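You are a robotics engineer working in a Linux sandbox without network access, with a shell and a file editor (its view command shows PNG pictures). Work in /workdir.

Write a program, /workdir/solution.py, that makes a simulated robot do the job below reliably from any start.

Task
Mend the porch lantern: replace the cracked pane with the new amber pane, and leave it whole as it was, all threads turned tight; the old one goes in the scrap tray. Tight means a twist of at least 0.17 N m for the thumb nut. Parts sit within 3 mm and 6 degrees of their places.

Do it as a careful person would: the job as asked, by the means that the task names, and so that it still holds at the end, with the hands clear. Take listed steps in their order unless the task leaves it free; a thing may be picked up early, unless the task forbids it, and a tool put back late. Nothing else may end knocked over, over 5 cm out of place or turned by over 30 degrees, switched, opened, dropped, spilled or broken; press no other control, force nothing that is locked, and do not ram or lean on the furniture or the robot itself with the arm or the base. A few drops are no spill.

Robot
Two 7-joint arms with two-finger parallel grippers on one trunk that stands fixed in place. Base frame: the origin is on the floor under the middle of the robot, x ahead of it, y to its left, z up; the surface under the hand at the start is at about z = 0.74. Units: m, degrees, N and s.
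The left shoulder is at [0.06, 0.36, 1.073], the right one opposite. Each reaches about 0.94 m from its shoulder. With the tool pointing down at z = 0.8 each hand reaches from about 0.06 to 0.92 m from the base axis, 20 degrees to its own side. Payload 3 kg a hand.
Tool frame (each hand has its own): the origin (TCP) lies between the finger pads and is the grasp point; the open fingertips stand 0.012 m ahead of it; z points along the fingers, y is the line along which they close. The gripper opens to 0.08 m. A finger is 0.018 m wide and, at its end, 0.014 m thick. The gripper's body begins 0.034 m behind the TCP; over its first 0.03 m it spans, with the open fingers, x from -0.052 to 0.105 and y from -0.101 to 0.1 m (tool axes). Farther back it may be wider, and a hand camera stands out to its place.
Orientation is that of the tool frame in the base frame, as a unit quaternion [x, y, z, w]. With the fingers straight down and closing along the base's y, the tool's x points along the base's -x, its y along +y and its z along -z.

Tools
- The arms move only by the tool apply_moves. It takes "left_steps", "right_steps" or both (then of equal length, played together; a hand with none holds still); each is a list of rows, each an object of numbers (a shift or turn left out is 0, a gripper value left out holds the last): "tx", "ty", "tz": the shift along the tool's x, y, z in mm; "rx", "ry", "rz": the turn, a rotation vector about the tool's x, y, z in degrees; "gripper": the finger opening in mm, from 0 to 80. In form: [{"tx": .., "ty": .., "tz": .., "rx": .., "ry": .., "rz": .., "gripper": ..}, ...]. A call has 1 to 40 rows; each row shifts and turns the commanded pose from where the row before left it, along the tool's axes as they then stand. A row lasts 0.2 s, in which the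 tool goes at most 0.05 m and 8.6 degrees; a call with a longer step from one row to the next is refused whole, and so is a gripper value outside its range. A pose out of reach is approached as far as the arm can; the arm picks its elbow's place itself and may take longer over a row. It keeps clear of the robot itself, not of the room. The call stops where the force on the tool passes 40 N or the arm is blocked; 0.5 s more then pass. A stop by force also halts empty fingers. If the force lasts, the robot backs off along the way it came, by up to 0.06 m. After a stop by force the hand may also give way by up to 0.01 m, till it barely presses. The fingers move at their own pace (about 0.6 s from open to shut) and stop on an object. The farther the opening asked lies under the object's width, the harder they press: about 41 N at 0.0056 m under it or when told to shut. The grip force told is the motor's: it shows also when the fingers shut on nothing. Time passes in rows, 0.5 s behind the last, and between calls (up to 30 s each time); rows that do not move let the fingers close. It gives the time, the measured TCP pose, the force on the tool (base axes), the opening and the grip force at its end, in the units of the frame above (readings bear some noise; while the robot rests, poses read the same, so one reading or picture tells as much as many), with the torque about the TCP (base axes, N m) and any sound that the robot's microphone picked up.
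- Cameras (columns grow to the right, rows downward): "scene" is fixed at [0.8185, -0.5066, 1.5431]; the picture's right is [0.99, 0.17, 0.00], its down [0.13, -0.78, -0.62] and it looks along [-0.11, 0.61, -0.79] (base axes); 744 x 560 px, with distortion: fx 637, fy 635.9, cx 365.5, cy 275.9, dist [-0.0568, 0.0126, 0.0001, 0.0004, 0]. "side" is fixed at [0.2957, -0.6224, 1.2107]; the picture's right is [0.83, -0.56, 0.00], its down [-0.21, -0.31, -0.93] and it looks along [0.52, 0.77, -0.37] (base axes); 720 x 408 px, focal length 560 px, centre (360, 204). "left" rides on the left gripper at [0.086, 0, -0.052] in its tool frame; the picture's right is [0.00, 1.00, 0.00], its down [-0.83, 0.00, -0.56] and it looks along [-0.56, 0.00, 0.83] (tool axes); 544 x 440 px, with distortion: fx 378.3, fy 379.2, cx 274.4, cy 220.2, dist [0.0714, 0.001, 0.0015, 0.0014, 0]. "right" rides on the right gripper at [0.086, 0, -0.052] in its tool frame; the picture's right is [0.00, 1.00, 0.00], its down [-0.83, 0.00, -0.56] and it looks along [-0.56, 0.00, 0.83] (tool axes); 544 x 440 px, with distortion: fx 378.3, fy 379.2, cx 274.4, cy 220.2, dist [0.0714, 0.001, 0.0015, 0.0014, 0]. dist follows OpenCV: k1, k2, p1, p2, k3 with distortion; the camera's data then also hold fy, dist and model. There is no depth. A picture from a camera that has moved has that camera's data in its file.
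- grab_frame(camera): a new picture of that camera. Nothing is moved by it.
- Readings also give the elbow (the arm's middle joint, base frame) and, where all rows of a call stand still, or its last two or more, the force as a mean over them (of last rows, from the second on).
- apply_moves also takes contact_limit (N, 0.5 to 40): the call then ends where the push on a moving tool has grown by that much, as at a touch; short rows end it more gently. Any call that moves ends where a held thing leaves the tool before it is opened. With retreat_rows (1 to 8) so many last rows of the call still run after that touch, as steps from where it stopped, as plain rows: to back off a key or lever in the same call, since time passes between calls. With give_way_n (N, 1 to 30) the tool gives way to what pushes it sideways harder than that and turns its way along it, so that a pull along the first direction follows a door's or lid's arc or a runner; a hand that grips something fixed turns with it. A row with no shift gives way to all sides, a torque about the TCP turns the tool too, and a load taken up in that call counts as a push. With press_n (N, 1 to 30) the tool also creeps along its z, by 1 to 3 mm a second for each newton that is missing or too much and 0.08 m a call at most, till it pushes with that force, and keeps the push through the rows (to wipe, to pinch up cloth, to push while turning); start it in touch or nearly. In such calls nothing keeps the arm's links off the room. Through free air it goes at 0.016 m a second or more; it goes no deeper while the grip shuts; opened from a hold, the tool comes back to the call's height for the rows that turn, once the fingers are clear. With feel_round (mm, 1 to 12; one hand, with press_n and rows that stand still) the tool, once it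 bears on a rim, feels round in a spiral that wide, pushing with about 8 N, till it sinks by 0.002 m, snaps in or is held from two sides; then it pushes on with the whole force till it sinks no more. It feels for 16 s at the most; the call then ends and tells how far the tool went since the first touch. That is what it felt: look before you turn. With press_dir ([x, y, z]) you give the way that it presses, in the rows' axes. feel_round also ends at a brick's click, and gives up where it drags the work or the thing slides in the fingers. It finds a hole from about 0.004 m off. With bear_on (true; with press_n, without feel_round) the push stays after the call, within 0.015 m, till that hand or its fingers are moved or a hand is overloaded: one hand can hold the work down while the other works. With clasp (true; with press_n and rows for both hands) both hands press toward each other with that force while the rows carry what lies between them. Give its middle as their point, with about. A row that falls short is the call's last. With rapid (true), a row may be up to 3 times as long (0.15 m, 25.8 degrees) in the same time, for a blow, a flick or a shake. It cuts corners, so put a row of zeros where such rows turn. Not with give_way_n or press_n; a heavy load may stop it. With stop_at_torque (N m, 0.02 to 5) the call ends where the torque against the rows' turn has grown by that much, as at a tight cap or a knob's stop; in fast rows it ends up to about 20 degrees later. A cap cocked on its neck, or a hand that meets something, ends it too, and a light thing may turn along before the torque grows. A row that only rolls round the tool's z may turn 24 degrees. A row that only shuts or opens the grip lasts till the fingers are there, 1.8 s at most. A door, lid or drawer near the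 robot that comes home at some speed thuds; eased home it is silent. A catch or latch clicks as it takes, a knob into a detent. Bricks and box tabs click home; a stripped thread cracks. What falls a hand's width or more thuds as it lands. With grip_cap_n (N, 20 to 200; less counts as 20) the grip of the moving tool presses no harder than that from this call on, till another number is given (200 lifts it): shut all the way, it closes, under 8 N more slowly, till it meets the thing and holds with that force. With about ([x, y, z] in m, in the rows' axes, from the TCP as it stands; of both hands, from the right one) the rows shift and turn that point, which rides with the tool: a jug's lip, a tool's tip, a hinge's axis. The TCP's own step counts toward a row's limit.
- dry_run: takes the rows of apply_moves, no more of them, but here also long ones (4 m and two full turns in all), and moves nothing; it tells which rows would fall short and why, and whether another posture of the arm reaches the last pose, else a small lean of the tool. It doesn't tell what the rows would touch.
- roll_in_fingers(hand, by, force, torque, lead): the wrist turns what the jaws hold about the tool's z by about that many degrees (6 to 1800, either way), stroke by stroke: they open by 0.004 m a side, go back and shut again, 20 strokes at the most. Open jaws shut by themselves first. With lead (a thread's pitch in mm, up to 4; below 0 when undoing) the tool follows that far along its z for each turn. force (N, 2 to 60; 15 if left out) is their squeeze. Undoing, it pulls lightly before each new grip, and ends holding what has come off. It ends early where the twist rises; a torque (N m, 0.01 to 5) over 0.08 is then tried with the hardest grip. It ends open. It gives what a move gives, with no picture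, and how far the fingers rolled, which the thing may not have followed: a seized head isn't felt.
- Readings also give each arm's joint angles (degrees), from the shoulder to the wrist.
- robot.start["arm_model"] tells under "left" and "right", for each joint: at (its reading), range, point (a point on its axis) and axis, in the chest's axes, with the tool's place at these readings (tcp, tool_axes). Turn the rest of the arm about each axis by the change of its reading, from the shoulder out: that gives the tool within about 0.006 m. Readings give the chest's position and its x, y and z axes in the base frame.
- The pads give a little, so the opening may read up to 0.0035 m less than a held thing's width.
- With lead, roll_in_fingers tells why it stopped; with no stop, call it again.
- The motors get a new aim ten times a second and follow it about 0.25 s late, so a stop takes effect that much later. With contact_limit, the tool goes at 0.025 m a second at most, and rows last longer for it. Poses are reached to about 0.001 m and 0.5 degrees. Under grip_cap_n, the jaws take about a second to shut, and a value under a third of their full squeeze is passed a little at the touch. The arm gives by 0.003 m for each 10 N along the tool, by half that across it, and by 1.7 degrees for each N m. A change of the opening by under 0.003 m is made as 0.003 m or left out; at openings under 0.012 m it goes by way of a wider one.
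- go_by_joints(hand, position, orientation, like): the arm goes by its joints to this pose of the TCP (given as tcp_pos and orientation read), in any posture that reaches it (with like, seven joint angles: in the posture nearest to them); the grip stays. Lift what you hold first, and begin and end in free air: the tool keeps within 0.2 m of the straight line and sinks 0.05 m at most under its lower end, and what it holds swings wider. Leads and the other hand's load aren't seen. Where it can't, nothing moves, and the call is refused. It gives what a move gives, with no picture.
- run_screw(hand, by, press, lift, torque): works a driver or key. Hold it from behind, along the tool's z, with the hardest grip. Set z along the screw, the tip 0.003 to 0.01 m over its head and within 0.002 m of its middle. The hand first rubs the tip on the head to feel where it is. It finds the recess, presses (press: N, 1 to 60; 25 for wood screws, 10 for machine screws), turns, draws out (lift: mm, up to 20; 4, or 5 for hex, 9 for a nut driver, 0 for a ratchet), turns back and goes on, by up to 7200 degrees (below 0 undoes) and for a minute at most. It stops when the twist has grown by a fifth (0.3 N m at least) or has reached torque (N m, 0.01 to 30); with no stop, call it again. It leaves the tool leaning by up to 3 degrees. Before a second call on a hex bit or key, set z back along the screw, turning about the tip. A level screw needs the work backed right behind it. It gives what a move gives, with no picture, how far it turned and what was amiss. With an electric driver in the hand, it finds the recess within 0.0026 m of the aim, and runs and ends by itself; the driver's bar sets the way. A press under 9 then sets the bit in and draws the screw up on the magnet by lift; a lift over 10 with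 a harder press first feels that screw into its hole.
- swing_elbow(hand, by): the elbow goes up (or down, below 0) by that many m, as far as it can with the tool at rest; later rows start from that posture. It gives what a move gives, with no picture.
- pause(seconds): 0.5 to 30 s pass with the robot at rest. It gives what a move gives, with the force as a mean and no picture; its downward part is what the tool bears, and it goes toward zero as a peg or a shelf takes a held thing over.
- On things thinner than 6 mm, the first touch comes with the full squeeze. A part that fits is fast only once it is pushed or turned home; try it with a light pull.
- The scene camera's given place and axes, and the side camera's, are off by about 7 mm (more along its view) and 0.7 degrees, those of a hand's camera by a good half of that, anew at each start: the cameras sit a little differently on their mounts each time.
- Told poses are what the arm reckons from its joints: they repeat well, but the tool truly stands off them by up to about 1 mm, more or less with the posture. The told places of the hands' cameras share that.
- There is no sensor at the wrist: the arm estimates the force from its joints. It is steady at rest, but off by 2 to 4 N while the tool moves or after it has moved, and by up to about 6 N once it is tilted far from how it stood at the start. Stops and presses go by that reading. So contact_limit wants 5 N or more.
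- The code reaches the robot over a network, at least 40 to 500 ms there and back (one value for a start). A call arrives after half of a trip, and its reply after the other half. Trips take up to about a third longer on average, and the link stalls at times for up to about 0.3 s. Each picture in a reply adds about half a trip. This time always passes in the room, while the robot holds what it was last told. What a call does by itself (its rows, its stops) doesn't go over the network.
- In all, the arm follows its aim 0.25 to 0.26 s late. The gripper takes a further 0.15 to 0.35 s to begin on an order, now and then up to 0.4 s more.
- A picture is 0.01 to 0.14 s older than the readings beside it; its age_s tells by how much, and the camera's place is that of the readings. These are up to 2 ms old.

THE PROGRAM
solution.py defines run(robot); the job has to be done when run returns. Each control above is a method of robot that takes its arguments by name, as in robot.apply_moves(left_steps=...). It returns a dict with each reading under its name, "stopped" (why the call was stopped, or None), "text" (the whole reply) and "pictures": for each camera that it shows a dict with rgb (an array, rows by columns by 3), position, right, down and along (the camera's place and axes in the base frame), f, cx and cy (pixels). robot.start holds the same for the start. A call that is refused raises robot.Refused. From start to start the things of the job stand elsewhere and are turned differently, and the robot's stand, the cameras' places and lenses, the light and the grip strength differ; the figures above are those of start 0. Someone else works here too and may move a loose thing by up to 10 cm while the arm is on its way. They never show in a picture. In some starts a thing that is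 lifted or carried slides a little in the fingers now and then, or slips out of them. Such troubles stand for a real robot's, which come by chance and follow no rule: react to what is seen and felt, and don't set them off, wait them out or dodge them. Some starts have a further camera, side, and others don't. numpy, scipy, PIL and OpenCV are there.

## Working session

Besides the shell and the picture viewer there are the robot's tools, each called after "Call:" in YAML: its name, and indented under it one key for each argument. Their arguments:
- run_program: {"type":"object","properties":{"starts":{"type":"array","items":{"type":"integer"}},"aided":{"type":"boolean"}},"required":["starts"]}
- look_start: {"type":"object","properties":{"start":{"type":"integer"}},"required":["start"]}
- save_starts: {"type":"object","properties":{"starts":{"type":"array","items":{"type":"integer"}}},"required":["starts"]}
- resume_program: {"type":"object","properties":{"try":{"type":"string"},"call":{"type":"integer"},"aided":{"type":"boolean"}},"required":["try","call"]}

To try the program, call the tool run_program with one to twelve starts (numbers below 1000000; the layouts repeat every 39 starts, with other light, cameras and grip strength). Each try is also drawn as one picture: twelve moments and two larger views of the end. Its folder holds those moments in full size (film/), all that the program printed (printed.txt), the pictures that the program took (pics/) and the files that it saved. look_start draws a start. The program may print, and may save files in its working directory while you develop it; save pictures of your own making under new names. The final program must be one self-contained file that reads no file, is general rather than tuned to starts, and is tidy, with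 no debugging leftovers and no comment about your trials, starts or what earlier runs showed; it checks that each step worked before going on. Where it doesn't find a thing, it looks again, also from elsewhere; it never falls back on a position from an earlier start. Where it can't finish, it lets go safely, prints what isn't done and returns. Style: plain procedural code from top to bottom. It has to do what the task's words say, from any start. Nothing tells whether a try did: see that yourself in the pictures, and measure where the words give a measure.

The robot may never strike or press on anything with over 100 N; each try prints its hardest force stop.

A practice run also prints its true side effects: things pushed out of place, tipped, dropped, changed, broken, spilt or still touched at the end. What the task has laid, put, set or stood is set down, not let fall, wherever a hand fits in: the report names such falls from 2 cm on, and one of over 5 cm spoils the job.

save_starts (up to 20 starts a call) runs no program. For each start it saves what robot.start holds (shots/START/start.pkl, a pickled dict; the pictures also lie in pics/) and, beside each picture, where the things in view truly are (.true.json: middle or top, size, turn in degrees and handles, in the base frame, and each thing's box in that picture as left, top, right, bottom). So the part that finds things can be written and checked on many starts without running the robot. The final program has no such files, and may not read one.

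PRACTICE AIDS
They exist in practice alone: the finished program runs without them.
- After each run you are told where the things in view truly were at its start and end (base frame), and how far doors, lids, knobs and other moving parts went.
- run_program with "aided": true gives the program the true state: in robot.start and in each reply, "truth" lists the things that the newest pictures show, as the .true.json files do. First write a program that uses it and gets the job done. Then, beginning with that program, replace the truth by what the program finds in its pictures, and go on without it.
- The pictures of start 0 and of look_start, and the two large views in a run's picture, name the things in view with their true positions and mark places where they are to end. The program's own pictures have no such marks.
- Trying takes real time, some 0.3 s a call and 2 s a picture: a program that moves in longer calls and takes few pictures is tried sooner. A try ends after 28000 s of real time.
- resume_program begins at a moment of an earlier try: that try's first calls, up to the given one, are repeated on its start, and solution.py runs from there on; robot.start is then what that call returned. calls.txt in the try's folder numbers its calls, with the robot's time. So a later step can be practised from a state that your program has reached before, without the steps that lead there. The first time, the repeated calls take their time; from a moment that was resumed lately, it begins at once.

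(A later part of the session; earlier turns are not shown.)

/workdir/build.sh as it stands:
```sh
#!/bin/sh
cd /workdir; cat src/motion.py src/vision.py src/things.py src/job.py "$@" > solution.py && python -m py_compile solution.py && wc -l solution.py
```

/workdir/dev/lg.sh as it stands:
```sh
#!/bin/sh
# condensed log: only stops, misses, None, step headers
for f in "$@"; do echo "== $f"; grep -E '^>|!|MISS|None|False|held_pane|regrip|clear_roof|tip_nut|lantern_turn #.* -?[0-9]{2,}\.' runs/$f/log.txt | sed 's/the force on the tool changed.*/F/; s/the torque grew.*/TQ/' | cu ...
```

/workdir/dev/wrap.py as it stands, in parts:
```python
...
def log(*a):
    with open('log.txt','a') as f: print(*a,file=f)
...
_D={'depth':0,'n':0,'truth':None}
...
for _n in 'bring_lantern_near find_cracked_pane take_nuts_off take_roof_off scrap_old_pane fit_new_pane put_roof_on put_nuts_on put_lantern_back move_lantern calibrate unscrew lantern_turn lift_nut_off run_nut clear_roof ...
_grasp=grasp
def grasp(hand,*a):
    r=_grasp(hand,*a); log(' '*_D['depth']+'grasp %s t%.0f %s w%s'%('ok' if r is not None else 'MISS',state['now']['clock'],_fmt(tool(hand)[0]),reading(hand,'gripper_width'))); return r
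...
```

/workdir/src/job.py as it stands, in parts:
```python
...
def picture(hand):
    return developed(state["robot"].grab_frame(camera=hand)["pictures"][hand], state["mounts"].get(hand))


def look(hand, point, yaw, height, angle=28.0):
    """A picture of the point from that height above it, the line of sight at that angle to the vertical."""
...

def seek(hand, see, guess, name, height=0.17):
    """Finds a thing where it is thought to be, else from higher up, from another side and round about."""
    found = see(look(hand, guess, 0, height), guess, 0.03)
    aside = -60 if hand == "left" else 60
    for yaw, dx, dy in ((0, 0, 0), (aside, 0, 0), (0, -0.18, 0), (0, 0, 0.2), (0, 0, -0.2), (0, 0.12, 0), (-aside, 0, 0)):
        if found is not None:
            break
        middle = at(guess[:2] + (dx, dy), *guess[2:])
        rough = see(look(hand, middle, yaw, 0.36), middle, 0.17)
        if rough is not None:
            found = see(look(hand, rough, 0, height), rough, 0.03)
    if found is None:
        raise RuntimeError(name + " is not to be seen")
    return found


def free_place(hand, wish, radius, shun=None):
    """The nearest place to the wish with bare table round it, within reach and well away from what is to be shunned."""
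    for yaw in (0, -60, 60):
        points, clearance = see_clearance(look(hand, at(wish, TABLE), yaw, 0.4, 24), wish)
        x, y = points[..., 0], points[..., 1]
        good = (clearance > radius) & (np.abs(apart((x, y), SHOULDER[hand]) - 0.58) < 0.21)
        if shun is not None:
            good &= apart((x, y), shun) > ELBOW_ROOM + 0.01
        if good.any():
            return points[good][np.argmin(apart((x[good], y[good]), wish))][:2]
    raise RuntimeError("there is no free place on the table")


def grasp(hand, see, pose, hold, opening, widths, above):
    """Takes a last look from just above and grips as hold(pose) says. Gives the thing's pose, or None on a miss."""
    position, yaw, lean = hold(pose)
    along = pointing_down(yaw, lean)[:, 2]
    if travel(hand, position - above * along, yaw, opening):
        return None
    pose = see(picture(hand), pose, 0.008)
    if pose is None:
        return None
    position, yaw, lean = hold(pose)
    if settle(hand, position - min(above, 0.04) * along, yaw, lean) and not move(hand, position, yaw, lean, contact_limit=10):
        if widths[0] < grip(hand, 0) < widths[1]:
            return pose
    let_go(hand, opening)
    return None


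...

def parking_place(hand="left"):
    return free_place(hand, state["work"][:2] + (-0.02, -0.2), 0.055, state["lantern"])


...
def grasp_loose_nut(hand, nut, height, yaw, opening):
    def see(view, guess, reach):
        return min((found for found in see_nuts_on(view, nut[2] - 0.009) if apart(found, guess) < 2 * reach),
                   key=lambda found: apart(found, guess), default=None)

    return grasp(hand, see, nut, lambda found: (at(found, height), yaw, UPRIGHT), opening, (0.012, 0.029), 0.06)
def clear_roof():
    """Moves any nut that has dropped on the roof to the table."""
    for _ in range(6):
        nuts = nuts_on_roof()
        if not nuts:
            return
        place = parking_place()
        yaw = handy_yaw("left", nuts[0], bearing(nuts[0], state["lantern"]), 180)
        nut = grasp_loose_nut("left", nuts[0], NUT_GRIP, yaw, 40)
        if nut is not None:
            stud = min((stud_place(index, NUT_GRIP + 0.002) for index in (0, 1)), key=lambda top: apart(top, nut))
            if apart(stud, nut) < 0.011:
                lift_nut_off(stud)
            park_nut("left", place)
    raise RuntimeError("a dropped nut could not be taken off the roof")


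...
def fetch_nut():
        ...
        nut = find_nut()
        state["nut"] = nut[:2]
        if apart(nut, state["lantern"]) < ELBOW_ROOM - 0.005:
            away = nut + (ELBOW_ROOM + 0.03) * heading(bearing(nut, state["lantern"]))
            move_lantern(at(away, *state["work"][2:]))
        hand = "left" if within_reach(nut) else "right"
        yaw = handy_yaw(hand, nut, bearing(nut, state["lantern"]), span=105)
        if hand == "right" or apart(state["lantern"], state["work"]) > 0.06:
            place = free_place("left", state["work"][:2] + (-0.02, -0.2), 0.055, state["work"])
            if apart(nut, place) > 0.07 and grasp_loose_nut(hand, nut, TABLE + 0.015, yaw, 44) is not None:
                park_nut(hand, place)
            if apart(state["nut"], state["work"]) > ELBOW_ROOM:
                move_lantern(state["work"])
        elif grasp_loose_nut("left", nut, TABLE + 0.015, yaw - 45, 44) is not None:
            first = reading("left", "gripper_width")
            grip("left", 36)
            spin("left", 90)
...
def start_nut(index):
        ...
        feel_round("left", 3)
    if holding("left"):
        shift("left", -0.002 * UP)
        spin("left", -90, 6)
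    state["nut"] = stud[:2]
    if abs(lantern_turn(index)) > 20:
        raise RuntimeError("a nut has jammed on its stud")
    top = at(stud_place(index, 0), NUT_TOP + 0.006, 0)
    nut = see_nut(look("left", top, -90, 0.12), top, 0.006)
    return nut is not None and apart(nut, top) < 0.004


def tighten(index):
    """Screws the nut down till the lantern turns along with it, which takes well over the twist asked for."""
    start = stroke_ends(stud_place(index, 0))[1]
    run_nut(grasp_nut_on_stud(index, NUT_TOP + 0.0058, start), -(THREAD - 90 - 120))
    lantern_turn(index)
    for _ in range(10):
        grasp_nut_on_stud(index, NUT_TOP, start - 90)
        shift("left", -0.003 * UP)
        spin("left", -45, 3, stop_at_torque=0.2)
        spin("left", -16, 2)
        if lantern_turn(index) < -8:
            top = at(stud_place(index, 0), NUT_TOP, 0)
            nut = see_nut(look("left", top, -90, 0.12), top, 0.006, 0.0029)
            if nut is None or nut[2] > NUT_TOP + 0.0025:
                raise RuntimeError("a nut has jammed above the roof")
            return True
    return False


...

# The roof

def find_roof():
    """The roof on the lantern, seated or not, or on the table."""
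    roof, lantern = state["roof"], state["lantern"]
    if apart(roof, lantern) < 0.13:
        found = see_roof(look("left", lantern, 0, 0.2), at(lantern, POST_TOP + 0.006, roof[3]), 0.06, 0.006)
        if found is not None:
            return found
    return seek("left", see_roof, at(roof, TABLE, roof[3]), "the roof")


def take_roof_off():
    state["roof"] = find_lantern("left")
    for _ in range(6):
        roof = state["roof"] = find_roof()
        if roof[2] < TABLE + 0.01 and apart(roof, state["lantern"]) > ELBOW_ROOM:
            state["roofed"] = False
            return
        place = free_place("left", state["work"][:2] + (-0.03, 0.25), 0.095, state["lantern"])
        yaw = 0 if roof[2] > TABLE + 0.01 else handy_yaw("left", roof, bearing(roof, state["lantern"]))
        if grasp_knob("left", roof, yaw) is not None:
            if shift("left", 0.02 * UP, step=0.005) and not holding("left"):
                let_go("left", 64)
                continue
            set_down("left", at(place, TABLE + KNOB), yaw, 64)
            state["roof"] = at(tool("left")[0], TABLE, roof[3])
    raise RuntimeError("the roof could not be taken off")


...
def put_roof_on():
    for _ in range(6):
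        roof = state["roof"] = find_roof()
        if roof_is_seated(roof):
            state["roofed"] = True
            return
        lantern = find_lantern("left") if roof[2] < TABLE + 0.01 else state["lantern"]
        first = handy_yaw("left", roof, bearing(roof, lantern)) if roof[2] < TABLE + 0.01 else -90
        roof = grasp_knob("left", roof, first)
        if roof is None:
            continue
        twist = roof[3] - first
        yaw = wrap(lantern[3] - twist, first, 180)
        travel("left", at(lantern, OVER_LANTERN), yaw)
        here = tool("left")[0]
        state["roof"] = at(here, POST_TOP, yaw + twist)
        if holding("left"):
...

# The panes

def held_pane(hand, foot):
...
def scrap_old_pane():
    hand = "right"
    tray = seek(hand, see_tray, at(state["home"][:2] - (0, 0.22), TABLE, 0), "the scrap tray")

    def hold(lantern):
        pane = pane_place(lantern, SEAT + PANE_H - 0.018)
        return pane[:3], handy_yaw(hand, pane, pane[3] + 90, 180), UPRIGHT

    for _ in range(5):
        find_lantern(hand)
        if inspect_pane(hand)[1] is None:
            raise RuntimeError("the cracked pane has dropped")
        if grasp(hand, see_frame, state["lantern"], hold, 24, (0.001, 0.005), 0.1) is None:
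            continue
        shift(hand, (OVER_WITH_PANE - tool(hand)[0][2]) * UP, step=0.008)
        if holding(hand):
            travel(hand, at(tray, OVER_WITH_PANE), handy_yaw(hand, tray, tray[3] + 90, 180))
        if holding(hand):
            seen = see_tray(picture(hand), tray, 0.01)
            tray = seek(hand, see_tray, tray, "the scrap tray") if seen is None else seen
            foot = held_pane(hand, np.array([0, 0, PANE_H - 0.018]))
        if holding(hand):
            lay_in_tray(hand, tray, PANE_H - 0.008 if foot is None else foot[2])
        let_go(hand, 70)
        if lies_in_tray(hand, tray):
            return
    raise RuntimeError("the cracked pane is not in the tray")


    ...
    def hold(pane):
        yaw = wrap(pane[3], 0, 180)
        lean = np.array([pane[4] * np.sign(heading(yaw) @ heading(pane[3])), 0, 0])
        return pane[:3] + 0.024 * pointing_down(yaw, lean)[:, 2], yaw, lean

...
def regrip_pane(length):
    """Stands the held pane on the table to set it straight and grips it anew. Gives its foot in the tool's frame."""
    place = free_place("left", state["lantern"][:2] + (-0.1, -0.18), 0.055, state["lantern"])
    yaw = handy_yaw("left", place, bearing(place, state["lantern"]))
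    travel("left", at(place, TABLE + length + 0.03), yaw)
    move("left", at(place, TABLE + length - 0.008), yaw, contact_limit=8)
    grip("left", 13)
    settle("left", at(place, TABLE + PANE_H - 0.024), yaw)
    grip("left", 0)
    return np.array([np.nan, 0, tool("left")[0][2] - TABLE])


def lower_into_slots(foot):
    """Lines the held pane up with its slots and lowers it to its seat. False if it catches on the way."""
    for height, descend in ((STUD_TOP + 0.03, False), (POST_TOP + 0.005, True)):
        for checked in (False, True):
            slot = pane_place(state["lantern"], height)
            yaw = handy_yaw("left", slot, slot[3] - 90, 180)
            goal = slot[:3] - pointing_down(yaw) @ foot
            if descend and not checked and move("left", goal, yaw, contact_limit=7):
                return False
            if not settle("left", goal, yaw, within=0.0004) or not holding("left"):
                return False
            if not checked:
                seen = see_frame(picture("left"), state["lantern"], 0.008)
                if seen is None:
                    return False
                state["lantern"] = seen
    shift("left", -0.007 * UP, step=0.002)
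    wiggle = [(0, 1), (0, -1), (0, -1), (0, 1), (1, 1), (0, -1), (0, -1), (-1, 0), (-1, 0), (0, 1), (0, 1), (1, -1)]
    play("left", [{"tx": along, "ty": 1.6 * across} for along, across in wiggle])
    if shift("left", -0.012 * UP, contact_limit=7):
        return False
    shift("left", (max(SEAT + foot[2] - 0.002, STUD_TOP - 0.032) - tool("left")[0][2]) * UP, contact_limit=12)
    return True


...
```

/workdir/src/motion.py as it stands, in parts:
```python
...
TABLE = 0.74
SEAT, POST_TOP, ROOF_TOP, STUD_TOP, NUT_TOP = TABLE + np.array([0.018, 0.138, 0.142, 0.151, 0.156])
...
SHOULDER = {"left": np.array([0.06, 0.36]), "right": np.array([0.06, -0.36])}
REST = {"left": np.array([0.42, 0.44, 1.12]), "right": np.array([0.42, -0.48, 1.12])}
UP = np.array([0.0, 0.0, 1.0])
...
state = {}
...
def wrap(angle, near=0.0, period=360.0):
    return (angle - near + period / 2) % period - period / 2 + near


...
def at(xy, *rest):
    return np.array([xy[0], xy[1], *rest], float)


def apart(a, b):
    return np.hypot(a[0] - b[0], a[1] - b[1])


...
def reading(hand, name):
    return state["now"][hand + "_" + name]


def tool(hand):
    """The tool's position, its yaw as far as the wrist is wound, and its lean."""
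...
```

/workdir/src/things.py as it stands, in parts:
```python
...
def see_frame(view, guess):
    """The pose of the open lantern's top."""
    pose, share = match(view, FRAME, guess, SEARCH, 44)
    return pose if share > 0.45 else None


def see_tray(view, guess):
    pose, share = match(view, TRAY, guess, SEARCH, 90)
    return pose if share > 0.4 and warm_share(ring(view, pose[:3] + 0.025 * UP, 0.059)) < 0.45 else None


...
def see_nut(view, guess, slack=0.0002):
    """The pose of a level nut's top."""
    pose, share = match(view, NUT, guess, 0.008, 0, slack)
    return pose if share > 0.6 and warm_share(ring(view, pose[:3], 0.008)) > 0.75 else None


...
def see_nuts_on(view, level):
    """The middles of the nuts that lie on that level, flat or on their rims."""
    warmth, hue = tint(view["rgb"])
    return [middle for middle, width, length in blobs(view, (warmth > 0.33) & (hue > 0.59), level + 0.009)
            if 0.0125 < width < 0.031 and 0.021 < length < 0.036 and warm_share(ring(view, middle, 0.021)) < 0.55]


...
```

```bash
cd /workdir && python - <<'E'
m=open('src/motion.py').read()
m=m.replace('''np.array([0.42, 0.44, 1.12]), "right": np.array([0.42, -0.48, 1.12])''','''np.array([0.44, 0.62, 1.12]), "right": np.array([0.48, -0.6, 1.12])''')
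open('src/motion.py','w').write(m)
j=open('src/job.py').read()
old=j[j.index('def seek('):j.index('def free_place')]
j=j.replace(old,'''def seek(hand, see, guess, name, height=0.17):
    """Finds a thing where it is thought to be, else from higher up, from another side and round about."""
    aside = -60 if hand == "left" else 60
    for attempt, (yaw, *by) in enumerate([(0, 0, 0), (0, 0, 0), (aside, 0, 0), (0, -0.18, 0), (0, 0, 0.2), (0, 0, -0.2),
                                          (0, 0.12, 0), (-aside, 0, 0)]):
        middle = at(guess[:2] + by, *guess[2:])
        found = see(look(hand, middle, yaw, 0.36 if attempt else height), middle)
        if found is not None and (attempt or apart(found, middle) > 0.03):
            found = see(look(hand, found, 0, height), found)
        if found is not None:
            return found
    raise RuntimeError(name + " is not to be seen")


''')
j=j.replace('''    pose = see(picture(hand), pose, 0.008)
    if pose is None:
        return None
    position, yaw, lean = hold(pose)
''','''    before, pose = pose, see(picture(hand), pose)
    if pose is None or apart(pose, before) > 0.012:
        return None
    position, yaw, lean = hold(pose)
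''')
j=j.replace('''    def see(view, guess, reach):
        return min((found for found in see_nuts_on(view, nut[2] - 0.009) if apart(found, guess) < 2 * reach),
                   key=lambda found: apart(found, guess), default=None)
''','''    def see(view, guess):
        return min(see_nuts_on(view, nut[2] - 0.009), key=lambda found: apart(found, guess), default=None)
''')
j=j.replace('see_nut(look("left", top, -90, 0.12), top, 0.006)','see_nut(look("left", top, -90, 0.12), top)').replace('top, 0.006, 0.0029)','top, 0.0029)')
j=j.replace('''def parking_place(hand="left"):
    return free_place(hand, state["work"][:2] + (-0.02, -0.2), 0.055, state["lantern"])''','''def parking_place(lantern):
    return free_place("left", state["work"][:2] + (-0.01, 0.24), 0.055, lantern)''')
j=j.replace("parking_place()",'parking_place(state["lantern"])')
j=j.replace('''place = free_place("left", state["work"][:2] + (-0.02, -0.2), 0.055, state["work"])''','''place = parking_place(state["work"]) if hand == "left" else free_place("left", state["work"][:2] - (0, 0.2), 0.04, state["work"])''')
# the roof goes by the right hand
a=j.index('# The roof\n'); b=j.index('# The panes\n')
r=j[a:b].replace('"left"','"right"').replace("at(lantern, POST_TOP + 0.006, roof[3]), 0.06, 0.006)","at(lantern, POST_TOP + 0.006, roof[3]), 0.006)").replace('state["work"][:2] + (-0.03, 0.25)','state["work"][:2] + (-0.01, -0.23)').replace('look("right", stud, -90,','look("right", stud, 90,').replace("else -90\n","else 90\n")
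j=j[:a]+r+j[b:]
j=j.replace('''            seen = see_tray(picture(hand), tray, 0.01)
''','''            seen = see_tray(picture(hand), tray)
''')
j=j.replace('''seen = see_frame(picture("left"), state["lantern"], 0.008)
                if seen is None:''','''seen = see_frame(picture("left"), state["lantern"])
                if seen is None or apart(seen, state["lantern"]) > 0.008:''')
j=j.replace('state["home"][:2] - (0, 0.22), TABLE, 0)','state["home"][:2] + (0.02, -0.22), TABLE, 0)')
j=j.replace('state["lantern"][:2] + (-0.1, -0.18), 0.055','state["lantern"][:2] + (-0.06, 0.2), 0.055')
open('src/job.py','w').write(j)
w=open('dev/wrap.py').read()
w=w.replace("_grasp=grasp\n","""_spin=spin
def spin(hand,deg,rate=24.0,**o):
    a=reading(hand,'ft_torque')[2]; y=tool(hand)[1]; r=_spin(hand,deg,rate,**o)
    if rate<=8: log(' '*_D['depth']+'spin %.0f of %.0f Tz %.3f > %.3f Fz %.1f'%(tool(hand)[1]-y,deg,a,reading(hand,'ft_torque')[2],reading(hand,'wrist_force')[2]))
    return r
_grasp=grasp
""")
open('dev/wrap.py','w').write(w)
E
grep -n "0\.008)\|0\.03)\|0\.17" src/job.py; ./build.sh dev/wrap.py
```

```text
18:def seek(hand, see, guess, name, height=0.17):
25:        if found is not None and (attempt or apart(found, middle) > 0.03):
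359:            away = nut + (ELBOW_ROOM + 0.03) * heading(bearing(nut, state["lantern"]))
551:    settle(hand, foot - length * along + 0.045 * UP, yaw, lean, step=0.03)
583:        shift(hand, (OVER_WITH_PANE - tool(hand)[0][2]) * UP, step=0.008)
612:            shift("left", -0.06 * axes[:, 2], step=0.008)
623:    travel("left", at(place, TABLE + length + 0.03), yaw)
624:    move("left", at(place, TABLE + length - 0.008), yaw, contact_limit=8)
682:        shift("left", (OVER_WITH_PANE - tool("left")[0][2]) * UP, step=0.008)
1288 solution.py
```

Call:
run_program:
  starts: [9,10,11,12,13,14,15,16]
  aided: true

```text
start 9: the program ran to its end; ended at 1100 s after 628 calls; force stops 0; side effects: none; picture: runs/018_start9/film.png
truly, at the start (base frame, m): amber pane middle [0.727, 0.18, 0.807], turned 26.0 degrees; amber pane middle [0.678, -0.001, 0.817], turned 0.0 degrees; amber pane middle [0.678, 0.091, 0.817], turned -180.0 degrees; lantern roof middle [0.678, 0.045, 0.905], turned -90.0 degrees; thumb nut middle [0.632, 0.091, 0.889], turned -90.0 degrees; thumb nut middle [0.724, -0.001, 0.889], turned -90.0 degrees; cracked pane middle [0.632, 0.045, 0.817], turned -90.0 degrees; scrap tray top [0.708, -0.19, 0.744], turned -90.0 degrees; scrap tray middle [0.708, -0.19, 0.752], turned -90.0 degrees; pine blank middle [0.698, 0.333, 0.749], turned 0.0 degrees; pane stand middle [0.725, 0.182, 0.755], turned 26.0 degrees; aluminum fence middle [0.698, 0.417, 0.766], turned 0.0 degrees; lantern frame middle [0.678, 0.045, 0.815], turned -90.0 degrees; stop peg middle [0.658, 0.468, 0.767], turned -90.0 degrees; peg holder middle [0.698, 0.44, 0.75], turned -90.0 degrees; stop peg middle [0.738, 0.468, 0.767], turned -90.0 degrees
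truly, at the end (base frame, m): amber pane middle [0.632, 0.046, 0.817], turned -90.0 degrees; amber pane middle [0.678, 0.0, 0.817], turned 0.0 degrees; lantern roof middle [0.678, 0.046, 0.905], turned -90.0 degrees; thumb nut middle [0.631, 0.092, 0.889], turned 111.0 degrees; thumb nut middle [0.723, 0.0, 0.889], turned 97.0 degrees; cracked pane middle [0.725, -0.193, 0.745], turned -90.0 degrees; scrap tray top [0.708, -0.19, 0.744], turned -90.0 degrees; star knob middle [0.57, 0.545, 0.752], turned 90.0 degrees; stop peg middle [0.658, 0.468, 0.767], turned -90.0 degrees
The lantern is mended.
clock 1099.7 pics 104 cpu 53

start 10: the program ran to its end; ended at 1388 s after 790 calls; force stops 0; side effects: none; picture: runs/018_start10/film.png
truly, at the start (base frame, m): amber pane middle [0.828, 0.26, 0.807], turned 1.0 degrees; amber pane middle [0.778, 0.049, 0.817], turned 0.0 degrees; amber pane middle [0.778, 0.141, 0.817], turned -180.0 degrees; lantern roof middle [0.778, 0.095, 0.905], turned -90.0 degrees; thumb nut middle [0.732, 0.141, 0.889], turned -90.0 degrees; thumb nut middle [0.824, 0.049, 0.889], turned -90.0 degrees; cracked pane middle [0.732, 0.095, 0.817], turned -90.0 degrees; scrap tray top [0.808, -0.14, 0.744], turned -90.0 degrees; scrap tray middle [0.808, -0.14, 0.752], turned -90.0 degrees
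truly, at the end (base frame, m): amber pane middle [0.731, 0.096, 0.817], turned -89.0 degrees; amber pane middle [0.778, 0.05, 0.817], turned 1.0 degrees; amber pane middle [0.777, 0.143, 0.817], turned -179.0 degrees; lantern roof middle [0.778, 0.097, 0.905], turned -89.0 degrees; thumb nut middle [0.731, 0.142, 0.889], turned -126.0 degrees; thumb nut middle [0.824, 0.051, 0.889], turned 42.0 degrees; cracked pane middle [0.825, -0.139, 0.745], turned -90.0 degrees; scrap tray top [0.808, -0.14, 0.744], turned -90.0 degrees; star knob middle [0.67, 0.595, 0.752], turned 90.0 degrees
The lantern is mended.
clock 1387.8 pics 137 cpu 65

start 11: the program ran to its end; ended at 1216 s after 685 calls; force stops 0; side effects: none; picture: runs/018_start11/film.png
truly, at the start (base frame, m): amber pane middle [0.801, 0.171, 0.807], turned -28.0 degrees; amber pane middle [0.678, -0.001, 0.817], turned 0.0 degrees; amber pane middle [0.678, 0.091, 0.817], turned -180.0 degrees; lantern roof middle [0.678, 0.045, 0.905], turned -90.0 degrees; thumb nut middle [0.632, 0.091, 0.889], turned -90.0 degrees; thumb nut middle [0.724, -0.001, 0.889], turned -90.0 degrees; cracked pane middle [0.632, 0.045, 0.817], turned -90.0 degrees; scrap tray top [0.708, -0.19, 0.744], turned -90.0 degrees; aluminum fence middle [0.698, 0.417, 0.766], turned 0.0 degrees; pine blank middle [0.698, 0.333, 0.749], turned 0.0 degrees; stop peg middle [0.658, 0.468, 0.767], turned -90.0 degrees; peg holder middle [0.698, 0.44, 0.75], turned -90.0 degrees; stop peg middle [0.738, 0.468, 0.767], turned -90.0 degrees; pane stand middle [0.802, 0.173, 0.755], turned -28.0 degrees; lantern frame middle [0.678, 0.045, 0.815], turned -90.0 degrees; star knob middle [0.57, 0.545, 0.752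], turned 90.0 degrees
truly, at the end (base frame, m): amber pane middle [0.633, 0.046, 0.817], turned -90.0 degrees; amber pane middle [0.678, -0.001, 0.817], turned 0.0 degrees; lantern roof middle [0.678, 0.046, 0.905], turned -90.0 degrees; thumb nut middle [0.633, 0.092, 0.889], turned 86.0 degrees; thumb nut middle [0.725, 0.0, 0.889], turned 82.0 degrees; cracked pane middle [0.725, -0.191, 0.745], turned -90.0 degrees; scrap tray top [0.708, -0.19, 0.744], turned -90.0 degrees; star knob middle [0.57, 0.545, 0.752], turned 90.0 degrees; stop peg middle [0.658, 0.468, 0.767], turned -90.0 degrees
The lantern is mended.
clock 1216.3 pics 113 cpu 61

start 12: the program ran to its end; ended at 1270 s after 680 calls; force stops 0; side effects: none; picture: runs/018_start12/film.png
truly, at the start (base frame, m): amber pane middle [0.712, 0.105, 0.807], turned -2.0 degrees; amber pane middle [0.728, -0.101, 0.817], turned 0.0 degrees; amber pane middle [0.774, -0.055, 0.817], turned 90.0 degrees; amber pane middle [0.728, -0.009, 0.817], turned -180.0 degrees; lantern roof middle [0.728, -0.055, 0.905], turned -90.0 degrees; thumb nut middle [0.682, -0.009, 0.889], turned -90.0 degrees; thumb nut middle [0.774, -0.101, 0.889], turned -90.0 degrees; cracked pane middle [0.682, -0.055, 0.817], turned -90.0 degrees; scrap tray top [0.758, -0.29, 0.744], turned -90.0 degrees; pane stand middle [0.712, 0.108, 0.755], turned -2.0 degrees; pine blank middle [0.748, 0.233, 0.749], turned 0.0 degrees; lantern frame middle [0.728, -0.055, 0.815], turned -90.0 degrees; aluminum fence middle [0.748, 0.317, 0.766], turned 0.0 degrees; stop peg middle [0.708, 0.368, 0.767], turned -90.0 degrees; scrap tray middle [0.758, -0.29, 0.752], turned -90.0 degrees
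truly, at the end (base frame, m): amber pane middle [0.681, -0.055, 0.817], turned -90.0 degrees; amber pane middle [0.727, -0.009, 0.817], turned 180.0 degrees; amber pane middle [0.775, -0.288, 0.745], turned -90.0 degrees; lantern roof middle [0.728, -0.055, 0.905], turned 90.0 degrees; thumb nut middle [0.682, -0.009, 0.889], turned 98.0 degrees; thumb nut middle [0.774, -0.101, 0.889], turned -57.0 degrees; cracked pane middle [0.774, -0.055, 0.817], turned 90.0 degrees; scrap tray top [0.758, -0.29, 0.744], turned -90.0 degrees
The lantern is mended.
clock 1270.0 pics 114 cpu 59

start 13: the program ran to its end; ended at 1347 s after 753 calls; force stops 0; side effects: none; picture: runs/018_start13/film.png
truly, at the start (base frame, m): amber pane middle [0.676, 0.179, 0.807], turned -28.0 degrees; amber pane middle [0.728, -0.001, 0.817], turned 0.0 degrees; amber pane middle [0.728, 0.091, 0.817], turned -180.0 degrees; lantern roof middle [0.728, 0.045, 0.905], turned -90.0 degrees; thumb nut middle [0.682, 0.091, 0.889], turned -90.0 degrees; thumb nut middle [0.774, -0.001, 0.889], turned -90.0 degrees; cracked pane middle [0.682, 0.045, 0.817], turned -90.0 degrees; scrap tray top [0.758, -0.19, 0.744], turned -90.0 degrees; scrap tray middle [0.758, -0.19, 0.752], turned -90.0 degrees; pane stand middle [0.678, 0.181, 0.755], turned -28.0 degrees
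truly, at the end (base frame, m): amber pane middle [0.683, 0.045, 0.817], turned -90.0 degrees; amber pane middle [0.729, 0.092, 0.817], turned -179.0 degrees; lantern roof middle [0.729, 0.046, 0.905], turned -90.0 degrees; thumb nut middle [0.683, 0.091, 0.889], turned 88.0 degrees; thumb nut middle [0.775, 0.0, 0.889], turned 54.0 degrees; cracked pane middle [0.775, -0.19, 0.745], turned -90.0 degrees; scrap tray top [0.758, -0.19, 0.744], turned -90.0 degrees
The lantern is mended.
clock 1347.0 pics 121 cpu 64

start 14: the program ran to its end; ended at 1105 s after 653 calls; force stops 0; side effects: none; picture: runs/018_start14/film.png
truly, at the start (base frame, m): amber pane middle [0.754, 0.196, 0.807], turned 10.0 degrees; amber pane middle [0.678, -0.001, 0.817], turned 0.0 degrees; amber pane middle [0.724, 0.045, 0.817], turned 90.0 degrees; amber pane middle [0.678, 0.091, 0.817], turned -180.0 degrees; lantern roof middle [0.678, 0.045, 0.905], turned -90.0 degrees; thumb nut middle [0.632, 0.091, 0.889], turned -90.0 degrees; thumb nut middle [0.724, -0.001, 0.889], turned -90.0 degrees; cracked pane middle [0.632, 0.045, 0.817], turned -90.0 degrees; scrap tray top [0.708, -0.19, 0.744], turned -90.0 degrees; pine blank middle [0.698, 0.333, 0.749], turned 0.0 degrees; aluminum fence middle [0.698, 0.417, 0.766], turned 0.0 degrees; pane stand middle [0.754, 0.199, 0.755], turned 10.0 degrees; lantern frame middle [0.678, 0.045, 0.815], turned -90.0 degrees; stop peg middle [0.658, 0.468, 0.767], turned -90.0 degrees; peg holder middle [0.698, 0.44, 0.75], turned -90.0 degrees; scrap tray middle [0.708, -0.19, 0.752], turned -90.0 degrees
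truly, at the end (base frame, m): amber pane middle [0.633, 0.045, 0.817], turned -90.0 degrees; amber pane middle [0.725, 0.046, 0.817], turned 90.0 degrees; amber pane middle [0.678, 0.092, 0.817], turned -180.0 degrees; lantern roof middle [0.679, 0.045, 0.905], turned -90.0 degrees; thumb nut middle [0.633, 0.091, 0.889], turned 83.0 degrees; thumb nut middle [0.725, -0.001, 0.889], turned 74.0 degrees; cracked pane middle [0.725, -0.191, 0.745], turned -90.0 degrees; scrap tray top [0.708, -0.19, 0.744], turned -90.0 degrees
The lantern is mended.
clock 1105.2 pics 107 cpu 60

start 15: the program ran to its end; ended at 1139 s after 649 calls; force stops 0; side effects: none; picture: runs/018_start15/film.png
truly, at the start (base frame, m): amber pane middle [0.677, 0.212, 0.807], turned -2.0 degrees; amber pane middle [0.678, -0.001, 0.817], turned 0.0 degrees; amber pane middle [0.724, 0.045, 0.817], turned 90.0 degrees; amber pane middle [0.678, 0.091, 0.817], turned -180.0 degrees; lantern roof middle [0.678, 0.045, 0.905], turned -90.0 degrees; thumb nut middle [0.632, 0.091, 0.889], turned -90.0 degrees; thumb nut middle [0.724, -0.001, 0.889], turned -90.0 degrees; cracked pane middle [0.632, 0.045, 0.817], turned -90.0 degrees; scrap tray top [0.708, -0.19, 0.744], turned -90.0 degrees; pane stand middle [0.678, 0.215, 0.755], turned -2.0 degrees; lantern frame middle [0.678, 0.045, 0.815], turned -90.0 degrees; pine blank middle [0.698, 0.333, 0.749], turned 0.0 degrees; aluminum fence middle [0.698, 0.417, 0.766], turned 0.0 degrees; scrap tray middle [0.708, -0.19, 0.752], turned -90.0 degrees; stop peg middle [0.658, 0.468, 0.767], turned -90.0 degrees; peg holder middle [0.698, 0.44, 0.75], turned -90.0 degrees
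truly, at the end (base frame, m): amber pane middle [0.632, 0.045, 0.817], turned -90.0 degrees; amber pane middle [0.678, -0.001, 0.817], turned 0.0 degrees; amber pane middle [0.724, 0.044, 0.817], turned 90.0 degrees; lantern roof middle [0.678, 0.045, 0.905], turned -90.0 degrees; thumb nut middle [0.632, 0.091, 0.889], turned 62.0 degrees; thumb nut middle [0.724, -0.002, 0.889], turned 68.0 degrees; cracked pane middle [0.725, -0.191, 0.745], turned -90.0 degrees; scrap tray top [0.708, -0.19, 0.744], turned -90.0 degrees; star knob middle [0.57, 0.545, 0.752], turned 90.0 degrees; stop peg middle [0.658, 0.468, 0.767], turned -90.0 degrees
The lantern is mended.
clock 1138.9 pics 106 cpu 57

start 16: the program ran to its end; ended at 1519 s after 704 calls; force stops 0; side effects: none; picture: runs/018_start16/film.png
truly, at the start (base frame, m): amber pane middle [0.594, 0.219, 0.807], turned 4.0 degrees; amber pane middle [0.678, -0.001, 0.817], turned 0.0 degrees; amber pane middle [0.724, 0.045, 0.817], turned 90.0 degrees; amber pane middle [0.678, 0.091, 0.817], turned -180.0 degrees; lantern roof middle [0.678, 0.045, 0.905], turned -90.0 degrees; thumb nut middle [0.632, 0.091, 0.889], turned -90.0 degrees; thumb nut middle [0.724, -0.001, 0.889], turned -90.0 degrees; cracked pane middle [0.632, 0.045, 0.817], turned -90.0 degrees; scrap tray top [0.708, -0.19, 0.744], turned -90.0 degrees; scrap tray middle [0.708, -0.19, 0.752], turned -90.0 degrees; pane stand middle [0.593, 0.222, 0.755], turned 4.0 degrees; lantern frame middle [0.678, 0.045, 0.815], turned -90.0 degrees; pine blank middle [0.698, 0.333, 0.749], turned 0.0 degrees; aluminum fence middle [0.698, 0.417, 0.766], turned 0.0 degrees; stop peg middle [0.658, 0.468, 0.767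], turned -90.0 degrees
truly, at the end (base frame, m): amber pane middle [0.632, 0.045, 0.817], turned -90.0 degrees; amber pane middle [0.678, -0.002, 0.817], turned 0.0 degrees; amber pane middle [0.724, 0.044, 0.817], turned 90.0 degrees; lantern roof middle [0.678, 0.045, 0.905], turned -90.0 degrees; thumb nut middle [0.632, 0.091, 0.889], turned 81.0 degrees; thumb nut middle [0.724, -0.002, 0.889], turned 153.0 degrees; cracked pane middle [0.725, -0.191, 0.745], turned -90.0 degrees; scrap tray top [0.708, -0.19, 0.744], turned -90.0 degrees; star knob middle [0.57, 0.545, 0.752], turned 90.0 degrees; stop peg middle [0.658, 0.468, 0.767], turned -90.0 degrees
The lantern is mended.
clock 1519.2 pics 123 cpu 60
```

```bash
cd /workdir && sed -n '1,/> fit_new_pane/p' runs/018_start12/log.txt | cut -c1-130 | sed -n '1,80p'
```

```text
> bring_lantern_near t0
 see_roof #1 [0.7285 -0.0554 0.8739 0.0786] q0.80 T:roof d[0.5, -0.4] z0.905 y-90 t0
 see_roof #2 [0.7275 -0.0542 0.8745 0.0377] q0.91 T:roof d[-0.5, 0.8] z0.905 y-90 t0
 > calibrate t15 right
  see_roof #3 [0.7230 -0.0535 0.8791 0.1137] q0.88 T:roof d[-5.0, 1.5] z0.905 y-90 t0
  solve_mount #9 ([0.0005 0.0018 0.0030 -0.2907 -0.4849 0.2819],[0.7269 -0.0543 0.8780 -0.3240])
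 free_place #10 [0.5069 -0.0500]
 > move_lantern t55 [0.5069 -0.0500 0.8780 -0.3240]
  see_roof #11 [0.7270 -0.0543 0.8781 -0.3343] q0.89 T:roof d[-1.0, 0.7] z0.905 y-90 t0
  see_roof #12 [0.7270 -0.0543 0.8782 -0.3690] q0.84 T:roof d[-1.0, 0.7] z0.905 y-90 t0
  grasp ok t70 [0.7266 -0.0549 0.9166] w0.0332
  see_roof #13 [0.5078 -0.0498 0.8780 -0.3465] q0.90 T:roof d[-1.2, 0.2] z0.905 y-90 t0
 > calibrate t81 right
  see_roof #14 [0.5075 -0.0499 0.8781 -0.3466] q0.91 T:roof d[-1.5, 0.1] z0.905 y-90 t0
  solve_mount #20 ([0.0002 0.0017 0.0030 -0.2984 -0.4032 0.1582],[0.5075 -0.0499 0.8780 -0.1608])
 > calibrate t104 left
  see_roof #21 [0.5081 -0.0499 0.8748 0.0498] q0.91 T:roof d[-0.9, 0.1] z0.905 y-90 t0
  solve_mount #27 ([-0.0003 0.0020 -0.0028 -0.0532 -0.0124 0.3473],[0.5084 -0.0499 0.8780 -0.2031])
> find_cracked_pane t139
 see_roof #28 [0.5083 -0.0500 0.8780 -0.2627] q0.91 T:roof d[-0.7, 0.0] z0.905 y-90 t0
 see_cracks #29 0.1224
> take_nuts_off t144
 free_place #30 [0.4969 0.1900]
 > unscrew t146 0
  see_roof #31 [0.5085 -0.0498 0.8780 -0.2807] q0.90 T:roof d[-0.5, 0.2] z0.905 y-90 t0
  see_nut #32 [0.4625 -0.0042 0.8960 39.0] q0.94 T:nut d[-0.5, -0.2] z0.889 y-90 t0
  grasp ok t166 [0.4618 -0.0042 0.9013] w0.023
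  spin 60 of 60 Tz 0.210 > 0.160 Fz 9.3
  > lantern_turn t170 0
   see_roof #33 [0.5080 -0.0500 0.8780 -0.1839] q0.92 T:roof d[-1.0, 1.0] z0.905 y-90 t0
  lantern_turn #33 0.09684
  see_nut #34 [0.4625 -0.0043 0.8960 38.6] q0.90 T:nut d[-0.5, 0.7] z0.889 y-30 t0
  grasp ok t196 [0.4624 -0.0046 0.9007] w0.0216
  > run_nut t196 [0.4625 -0.0043 0.9015] 1960
  run_nut #34 [0.4625 -0.0043 0.9035]
  > lift_nut_off t263 [0.4625 -0.0043 0.9035]
   see_stud #35 [0.4619 -0.0047 0.8910]
  ! t294 l [0.4971 0.1899 0.7555] y-0 w0.023 the force on the tool changed by as much as was aske
 set_down #35 True
 free_place #36 [0.4429 0.1400]
 > unscrew t300 1
  see_roof #37 [0.5087 -0.0495 0.8782 -0.2315] q0.91 T:roof d[-0.3, 0.5] z0.905 y-90 t0
  see_nut #38 [0.5547 -0.0957 0.8960 4.9] q0.94 T:nut d[-0.3, 0.3] z0.889 y-90 t0
  grasp ok t317 [0.5543 -0.0957 0.9012] w0.0227
  spin 60 of 60 Tz 0.310 > 0.170 Fz 7.8
  > lantern_turn t322 1
   see_roof #39 [0.5087 -0.0500 0.8780 -0.2126] q0.92 T:roof d[-0.3, 0.0] z0.905 y-90 t0
  lantern_turn #39 0.01891
  see_nut #40 [0.5548 -0.0959 0.8960 4.0] q0.98 T:nut d[-0.2, 0.1] z0.889 y-30 t0
  grasp ok t346 [0.5548 -0.0960 0.9009] w0.0216
  > run_nut t346 [0.5548 -0.0959 0.9015] 1960
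  run_nut #40 [0.5548 -0.0959 0.9035]
  > lift_nut_off t412 [0.5548 -0.0959 0.9035]
   see_stud #41 None
   ! t429 l [0.5545 -0.0952 0.9291] y57 w0.0 the held thing left the tool; the commanded pose is 
   see_stud #42 [0.5543 -0.0963 0.8910]
  ! t458 l [0.4442 0.1408 0.7886] y0 w0.0 the held thing left the tool; the commanded pose is 
 set_down #42 False
 > clear_roof t461
  see_roof #43 [0.5201 -0.1505 0.8779 -78.0] q0.86 T:roof d[-0.9, 0.5] z0.905 y13 t0
  see_roof #44 [0.5203 -0.1503 0.8779 -77.3] q0.93 T:roof d[-0.7, 0.7] z0.905 y13 t0
  see_nuts_on #45 ()
  see_nuts_on #46 ()
> take_roof_off t476
 see_roof #47 [0.5197 -0.1505 0.8781 -77.2] q0.90 T:roof d[-1.3, 0.5] z0.905 y13 t0
 see_roof #48 [0.5193 -0.1504 0.8779 -77.2] q0.91 T:roof d[-1.7, 0.6] z0.905 y13 t0
 free_place #49 [0.4869 -0.3480]
 see_roof #50 [0.5196 -0.1507 0.8782 -77.3] q0.92 T:roof d[-1.4, 0.3] z0.905 y13 t0
 grasp ok t503 [0.5200 -0.1504 0.9166] w0.0329
  ! t517 r [0.4870 -0.3478 0.7788] y-0 w0.0329 the force on the tool changed by as much as was aske
 set_down #50 True
 see_roof #51 [0.4866 -0.3471 0.7401 -77.4] q0.78 T:roof d[-1.4, 0.9] z0.767 y13 t0
> scrap_old_pane t523
 see_tray #52 [0.7557 -0.2889 0.7400 -0.2490] q0.53 T:tray d[-2.3, 1.1] z0.752 y-90 t0
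 see_frame #53 [0.5198 -0.1498 0.8780 -77.3] q0.79 T:frame d[-1.2, 1.2] z0.815 y13 t0
 see_cracks #54 0
 see_frame #55 [0.5195 -0.1502 0.8781 -77.2] q0.69 T:frame d[-1.5, 0.8] z0.815 y13 t0
 grasp ok t544 [0.5097 -0.1057 0.8591] w0.0024
 see_tray #56 [0.7568 -0.2898 0.7399 -0.1251] q0.83 T:tray d[-1.2, 0.2] z0.752 y-90 t0
 held_pane #57 [-0.0010 0.0011 0.1010]
```

```bash
cd /workdir && for s in 9 10 11 14 16; do echo == $s; sed -n '/> tighten/,/tighten #/p' runs/018_start$s/log.txt | grep -E 'see_nut|spin|lantern_turn #|> tighten' | sed -E 's/.*see_nut.* (y-?[0-9]+) t.*/\1/; s/.*lantern_turn #[0-9]+ (-?[0-9]+\.?[0-9]?).*/L\1\n/; s/ *spin //; s/ of -?[0-9]+ Tz / /; s/ > />/; s/ Fz /F/; s/.*tighten.*/T/' | tr '\n' ' ' | sed 's/  /\n/g'; done; dev/lg.sh 018_start10 018_start13 018_start16 | grep -vE '^> |TQ|see_pane_top|lantern_turn'
```

```text
== 9
T y35 L-2.3
y-171 -45 0.110>0.150F3.9 -16 0.150>0.160F4.6 L-0.1
y127 -23 0.130>0.010F-0.1 -16 0.010>0.230F0.1 L-12.0
y88 T y38 L0.4
y-167 -45 0.070>0.100F6.0 -16 0.100>0.070F7.9 L-0.1
y132 -27 0.110>-0.030F0.1 -16 -0.030>0.180F0.4 L-13.1
y87 == 10
T y-19 L-1.0
y155 -45 -0.010>0.020F7.6 -16 0.020>-0.080F8.0 L0.0
y94 -41 0.000>-0.130F0.9 -16 -0.130>0.100F0.2 L-9.3
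y33 T y-177 L-0.3
y-14 -45 0.090>0.080F6.2 -16 0.080>0.000F6.3 L0.1
y-75 -37 0.100>0.040F0.3 -16 0.040>0.220F1.4 L-5.8
y-131 -1 0.010>-0.010F1.1 -15 -0.010>0.380F1.1 L-13.4
y-148 == 11
T y33 L-3.2
y-126 -12 0.050>0.150F0.8 -16 0.150>0.090F0.2 L-0.1
y-154 -45 0.130>0.130F4.8 -16 0.130>0.090F3.8 L-0.2
y154 -45 0.170>0.190F5.9 -16 0.190>0.110F6.4 L-0.2
y101 -5 0.140>0.050F1.7 -16 0.050>0.110F0.1 L-7.5
y81 -5 0.150>0.160F-0.4 -15 0.160>0.060F-1.0 L-17.4
y60 T y-4 L0.5
y178 -45 0.150>0.150F7.2 -16 0.150>0.160F8.2 L0.1
y116 -45 0.110>0.130F6.2 -16 0.130>0.300F6.3 L0.0
y71 -18 0.040>-0.050F-0.5 -15 -0.050>0.310F0.4 L-10.2
y54 == 14
T y35 L-2.2
y-144 -8 -0.070>0.120F2.1 -16 0.120>0.110F1.4 L0.3
y-169 -45 0.160>0.040F6.1 -16 0.040>0.110F6.9 L-0.2
y130 -45 0.200>0.360F6.4 -16 0.360>0.470F6.6 L-4.3
y67 -12 0.110>0.160F1.7 -16 0.160>0.180F1.6 L-13.8
y53 T y9 L0.3
y-164 -45 0.190>0.260F7.5 -16 0.260>0.120F8.1 L-0.4
y135 -26 0.060>0.360F0.6 -16 0.360>0.300F0.9 L-0.2
y91 -22 0.230>0.290F0.1 -16 0.290>0.320F0.3 L-10.3
y51 == 16
T y93 L-1.5
y-82 -45 -0.030>-0.080F6.8 -16 -0.080>-0.200F5.1 L-0.3
y-143 -45 -0.010>-0.030F4.6 -16 -0.030>0.110F5.8 L-2.4
y156 -18 -0.070>-0.150F1.1 -16 -0.150>0.030F-0.4 L-13.3
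y137 T y-4 L-0.0
y179 -45 0.070>0.070F8.3 -16 0.070>-0.160F8.5 L-0.0
y116 -45 -0.050>-0.060F8.3 -16 -0.060>0.090F4.0 L0.0
y70 -19 -0.010>-0.120F0.6 -15 -0.120>-0.010F0.0 L-10.8
y52 == 018_start10
  ! t277 l [0.5477 0.3041 0.7585] y0 w0.0215 F
  ! t423 l [0.4880 0.2625 0.7568] y0 w0.0215 F
  ! t464 r [0.5486 -0.1654 0.7784] y0 w0.0331 F
 held_pane #52 [-0.0008 -0.0017 0.1010]
 held_pane #58 [-0.0011 0.0003 0.0948]
 ! t644 r [0.5577 0.0641 0.9159] y86 w0.0328 F
  ! t698 l [0.6062 0.0200 0.9020] y68 w0.023 F
  ! t884 l [0.5331 0.1636 0.9607] y47 w0.0 the held thing left the tool; the commanded pose is 
 start_nut #87 False
 > clear_roof t884
    ! t1020 l [0.5480 0.3047 0.7543] y-0 w0.023 F
  ! t1101 l [0.5465 0.3043 0.8970] y-43 w0.0 the held thing left the tool; the commanded pose is 
  see_stud #115 None
 start_nut #115 False
 > clear_roof t1101
  ! t1157 l [0.5094 0.1094 0.9054] y70 w0.0215 F
  ! t1174 l [0.5086 0.1102 0.9043] y70 w0.0215 feel
== 018_start13
  ! t288 l [0.4982 0.2555 0.7561] y-0 w0.0229 F
  ! t446 l [0.4381 0.2129 0.7555] y0 w0.0232 F
  ! t490 r [0.4979 -0.2146 0.7790] y0 w0.0331 F
 held_pane #51 [0.0001 -0.0007 0.1010]
  ! t530 r [0.8001 -0.1894 0.8423] y90 w0.0026 F
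  see_new_pane #54 None
 held_pane #58 [0.0004 0.0010 0.0951]
 ! t675 r [0.5090 0.0166 0.9169] y87 w0.0328 F
  ! t732 l [0.5573 -0.0281 0.9023] y61 w0.0215 F
  ! t984 l [0.5059 0.0879 0.9031] y68 w0.0215 F
== 018_start16
  ! t324 l [0.4479 0.2548 0.7563] y-0 w0.023 F
  ! t492 l [0.4656 0.3286 0.7553] y-0 w0.023 F
  ! t537 r [0.4478 -0.2149 0.7778] y0 w0.0328 F
 held_pane #52 [-0.0009 -0.0007 0.1010]
  ! t581 r [0.7500 -0.1922 0.8414] y89 w0.0025 F
  see_new_pane #56 None
 held_pane #60 [-0.0008 0.0005 0.0946]
 ! t732 r [0.4572 0.0133 0.9163] y87 w0.033 F
   ! t824 l [0.4357 0.3293 0.7555] y-0 w0.023 F
 start_nut #76 False
 > clear_roof t827
   ! t912 l [0.4357 0.3287 0.7544] y0 w0.023 F
 start_nut #84 False
 > clear_roof t915
  ! t985 l [0.5041 -0.0314 0.9027] y58 w0.0227 F
  ! t1244 l [0.4420 0.0776 0.9053] y63 w0.0216 F
  ! t1262 l [0.4428 0.0824 0.9024] y63 w0.0216 feel
```

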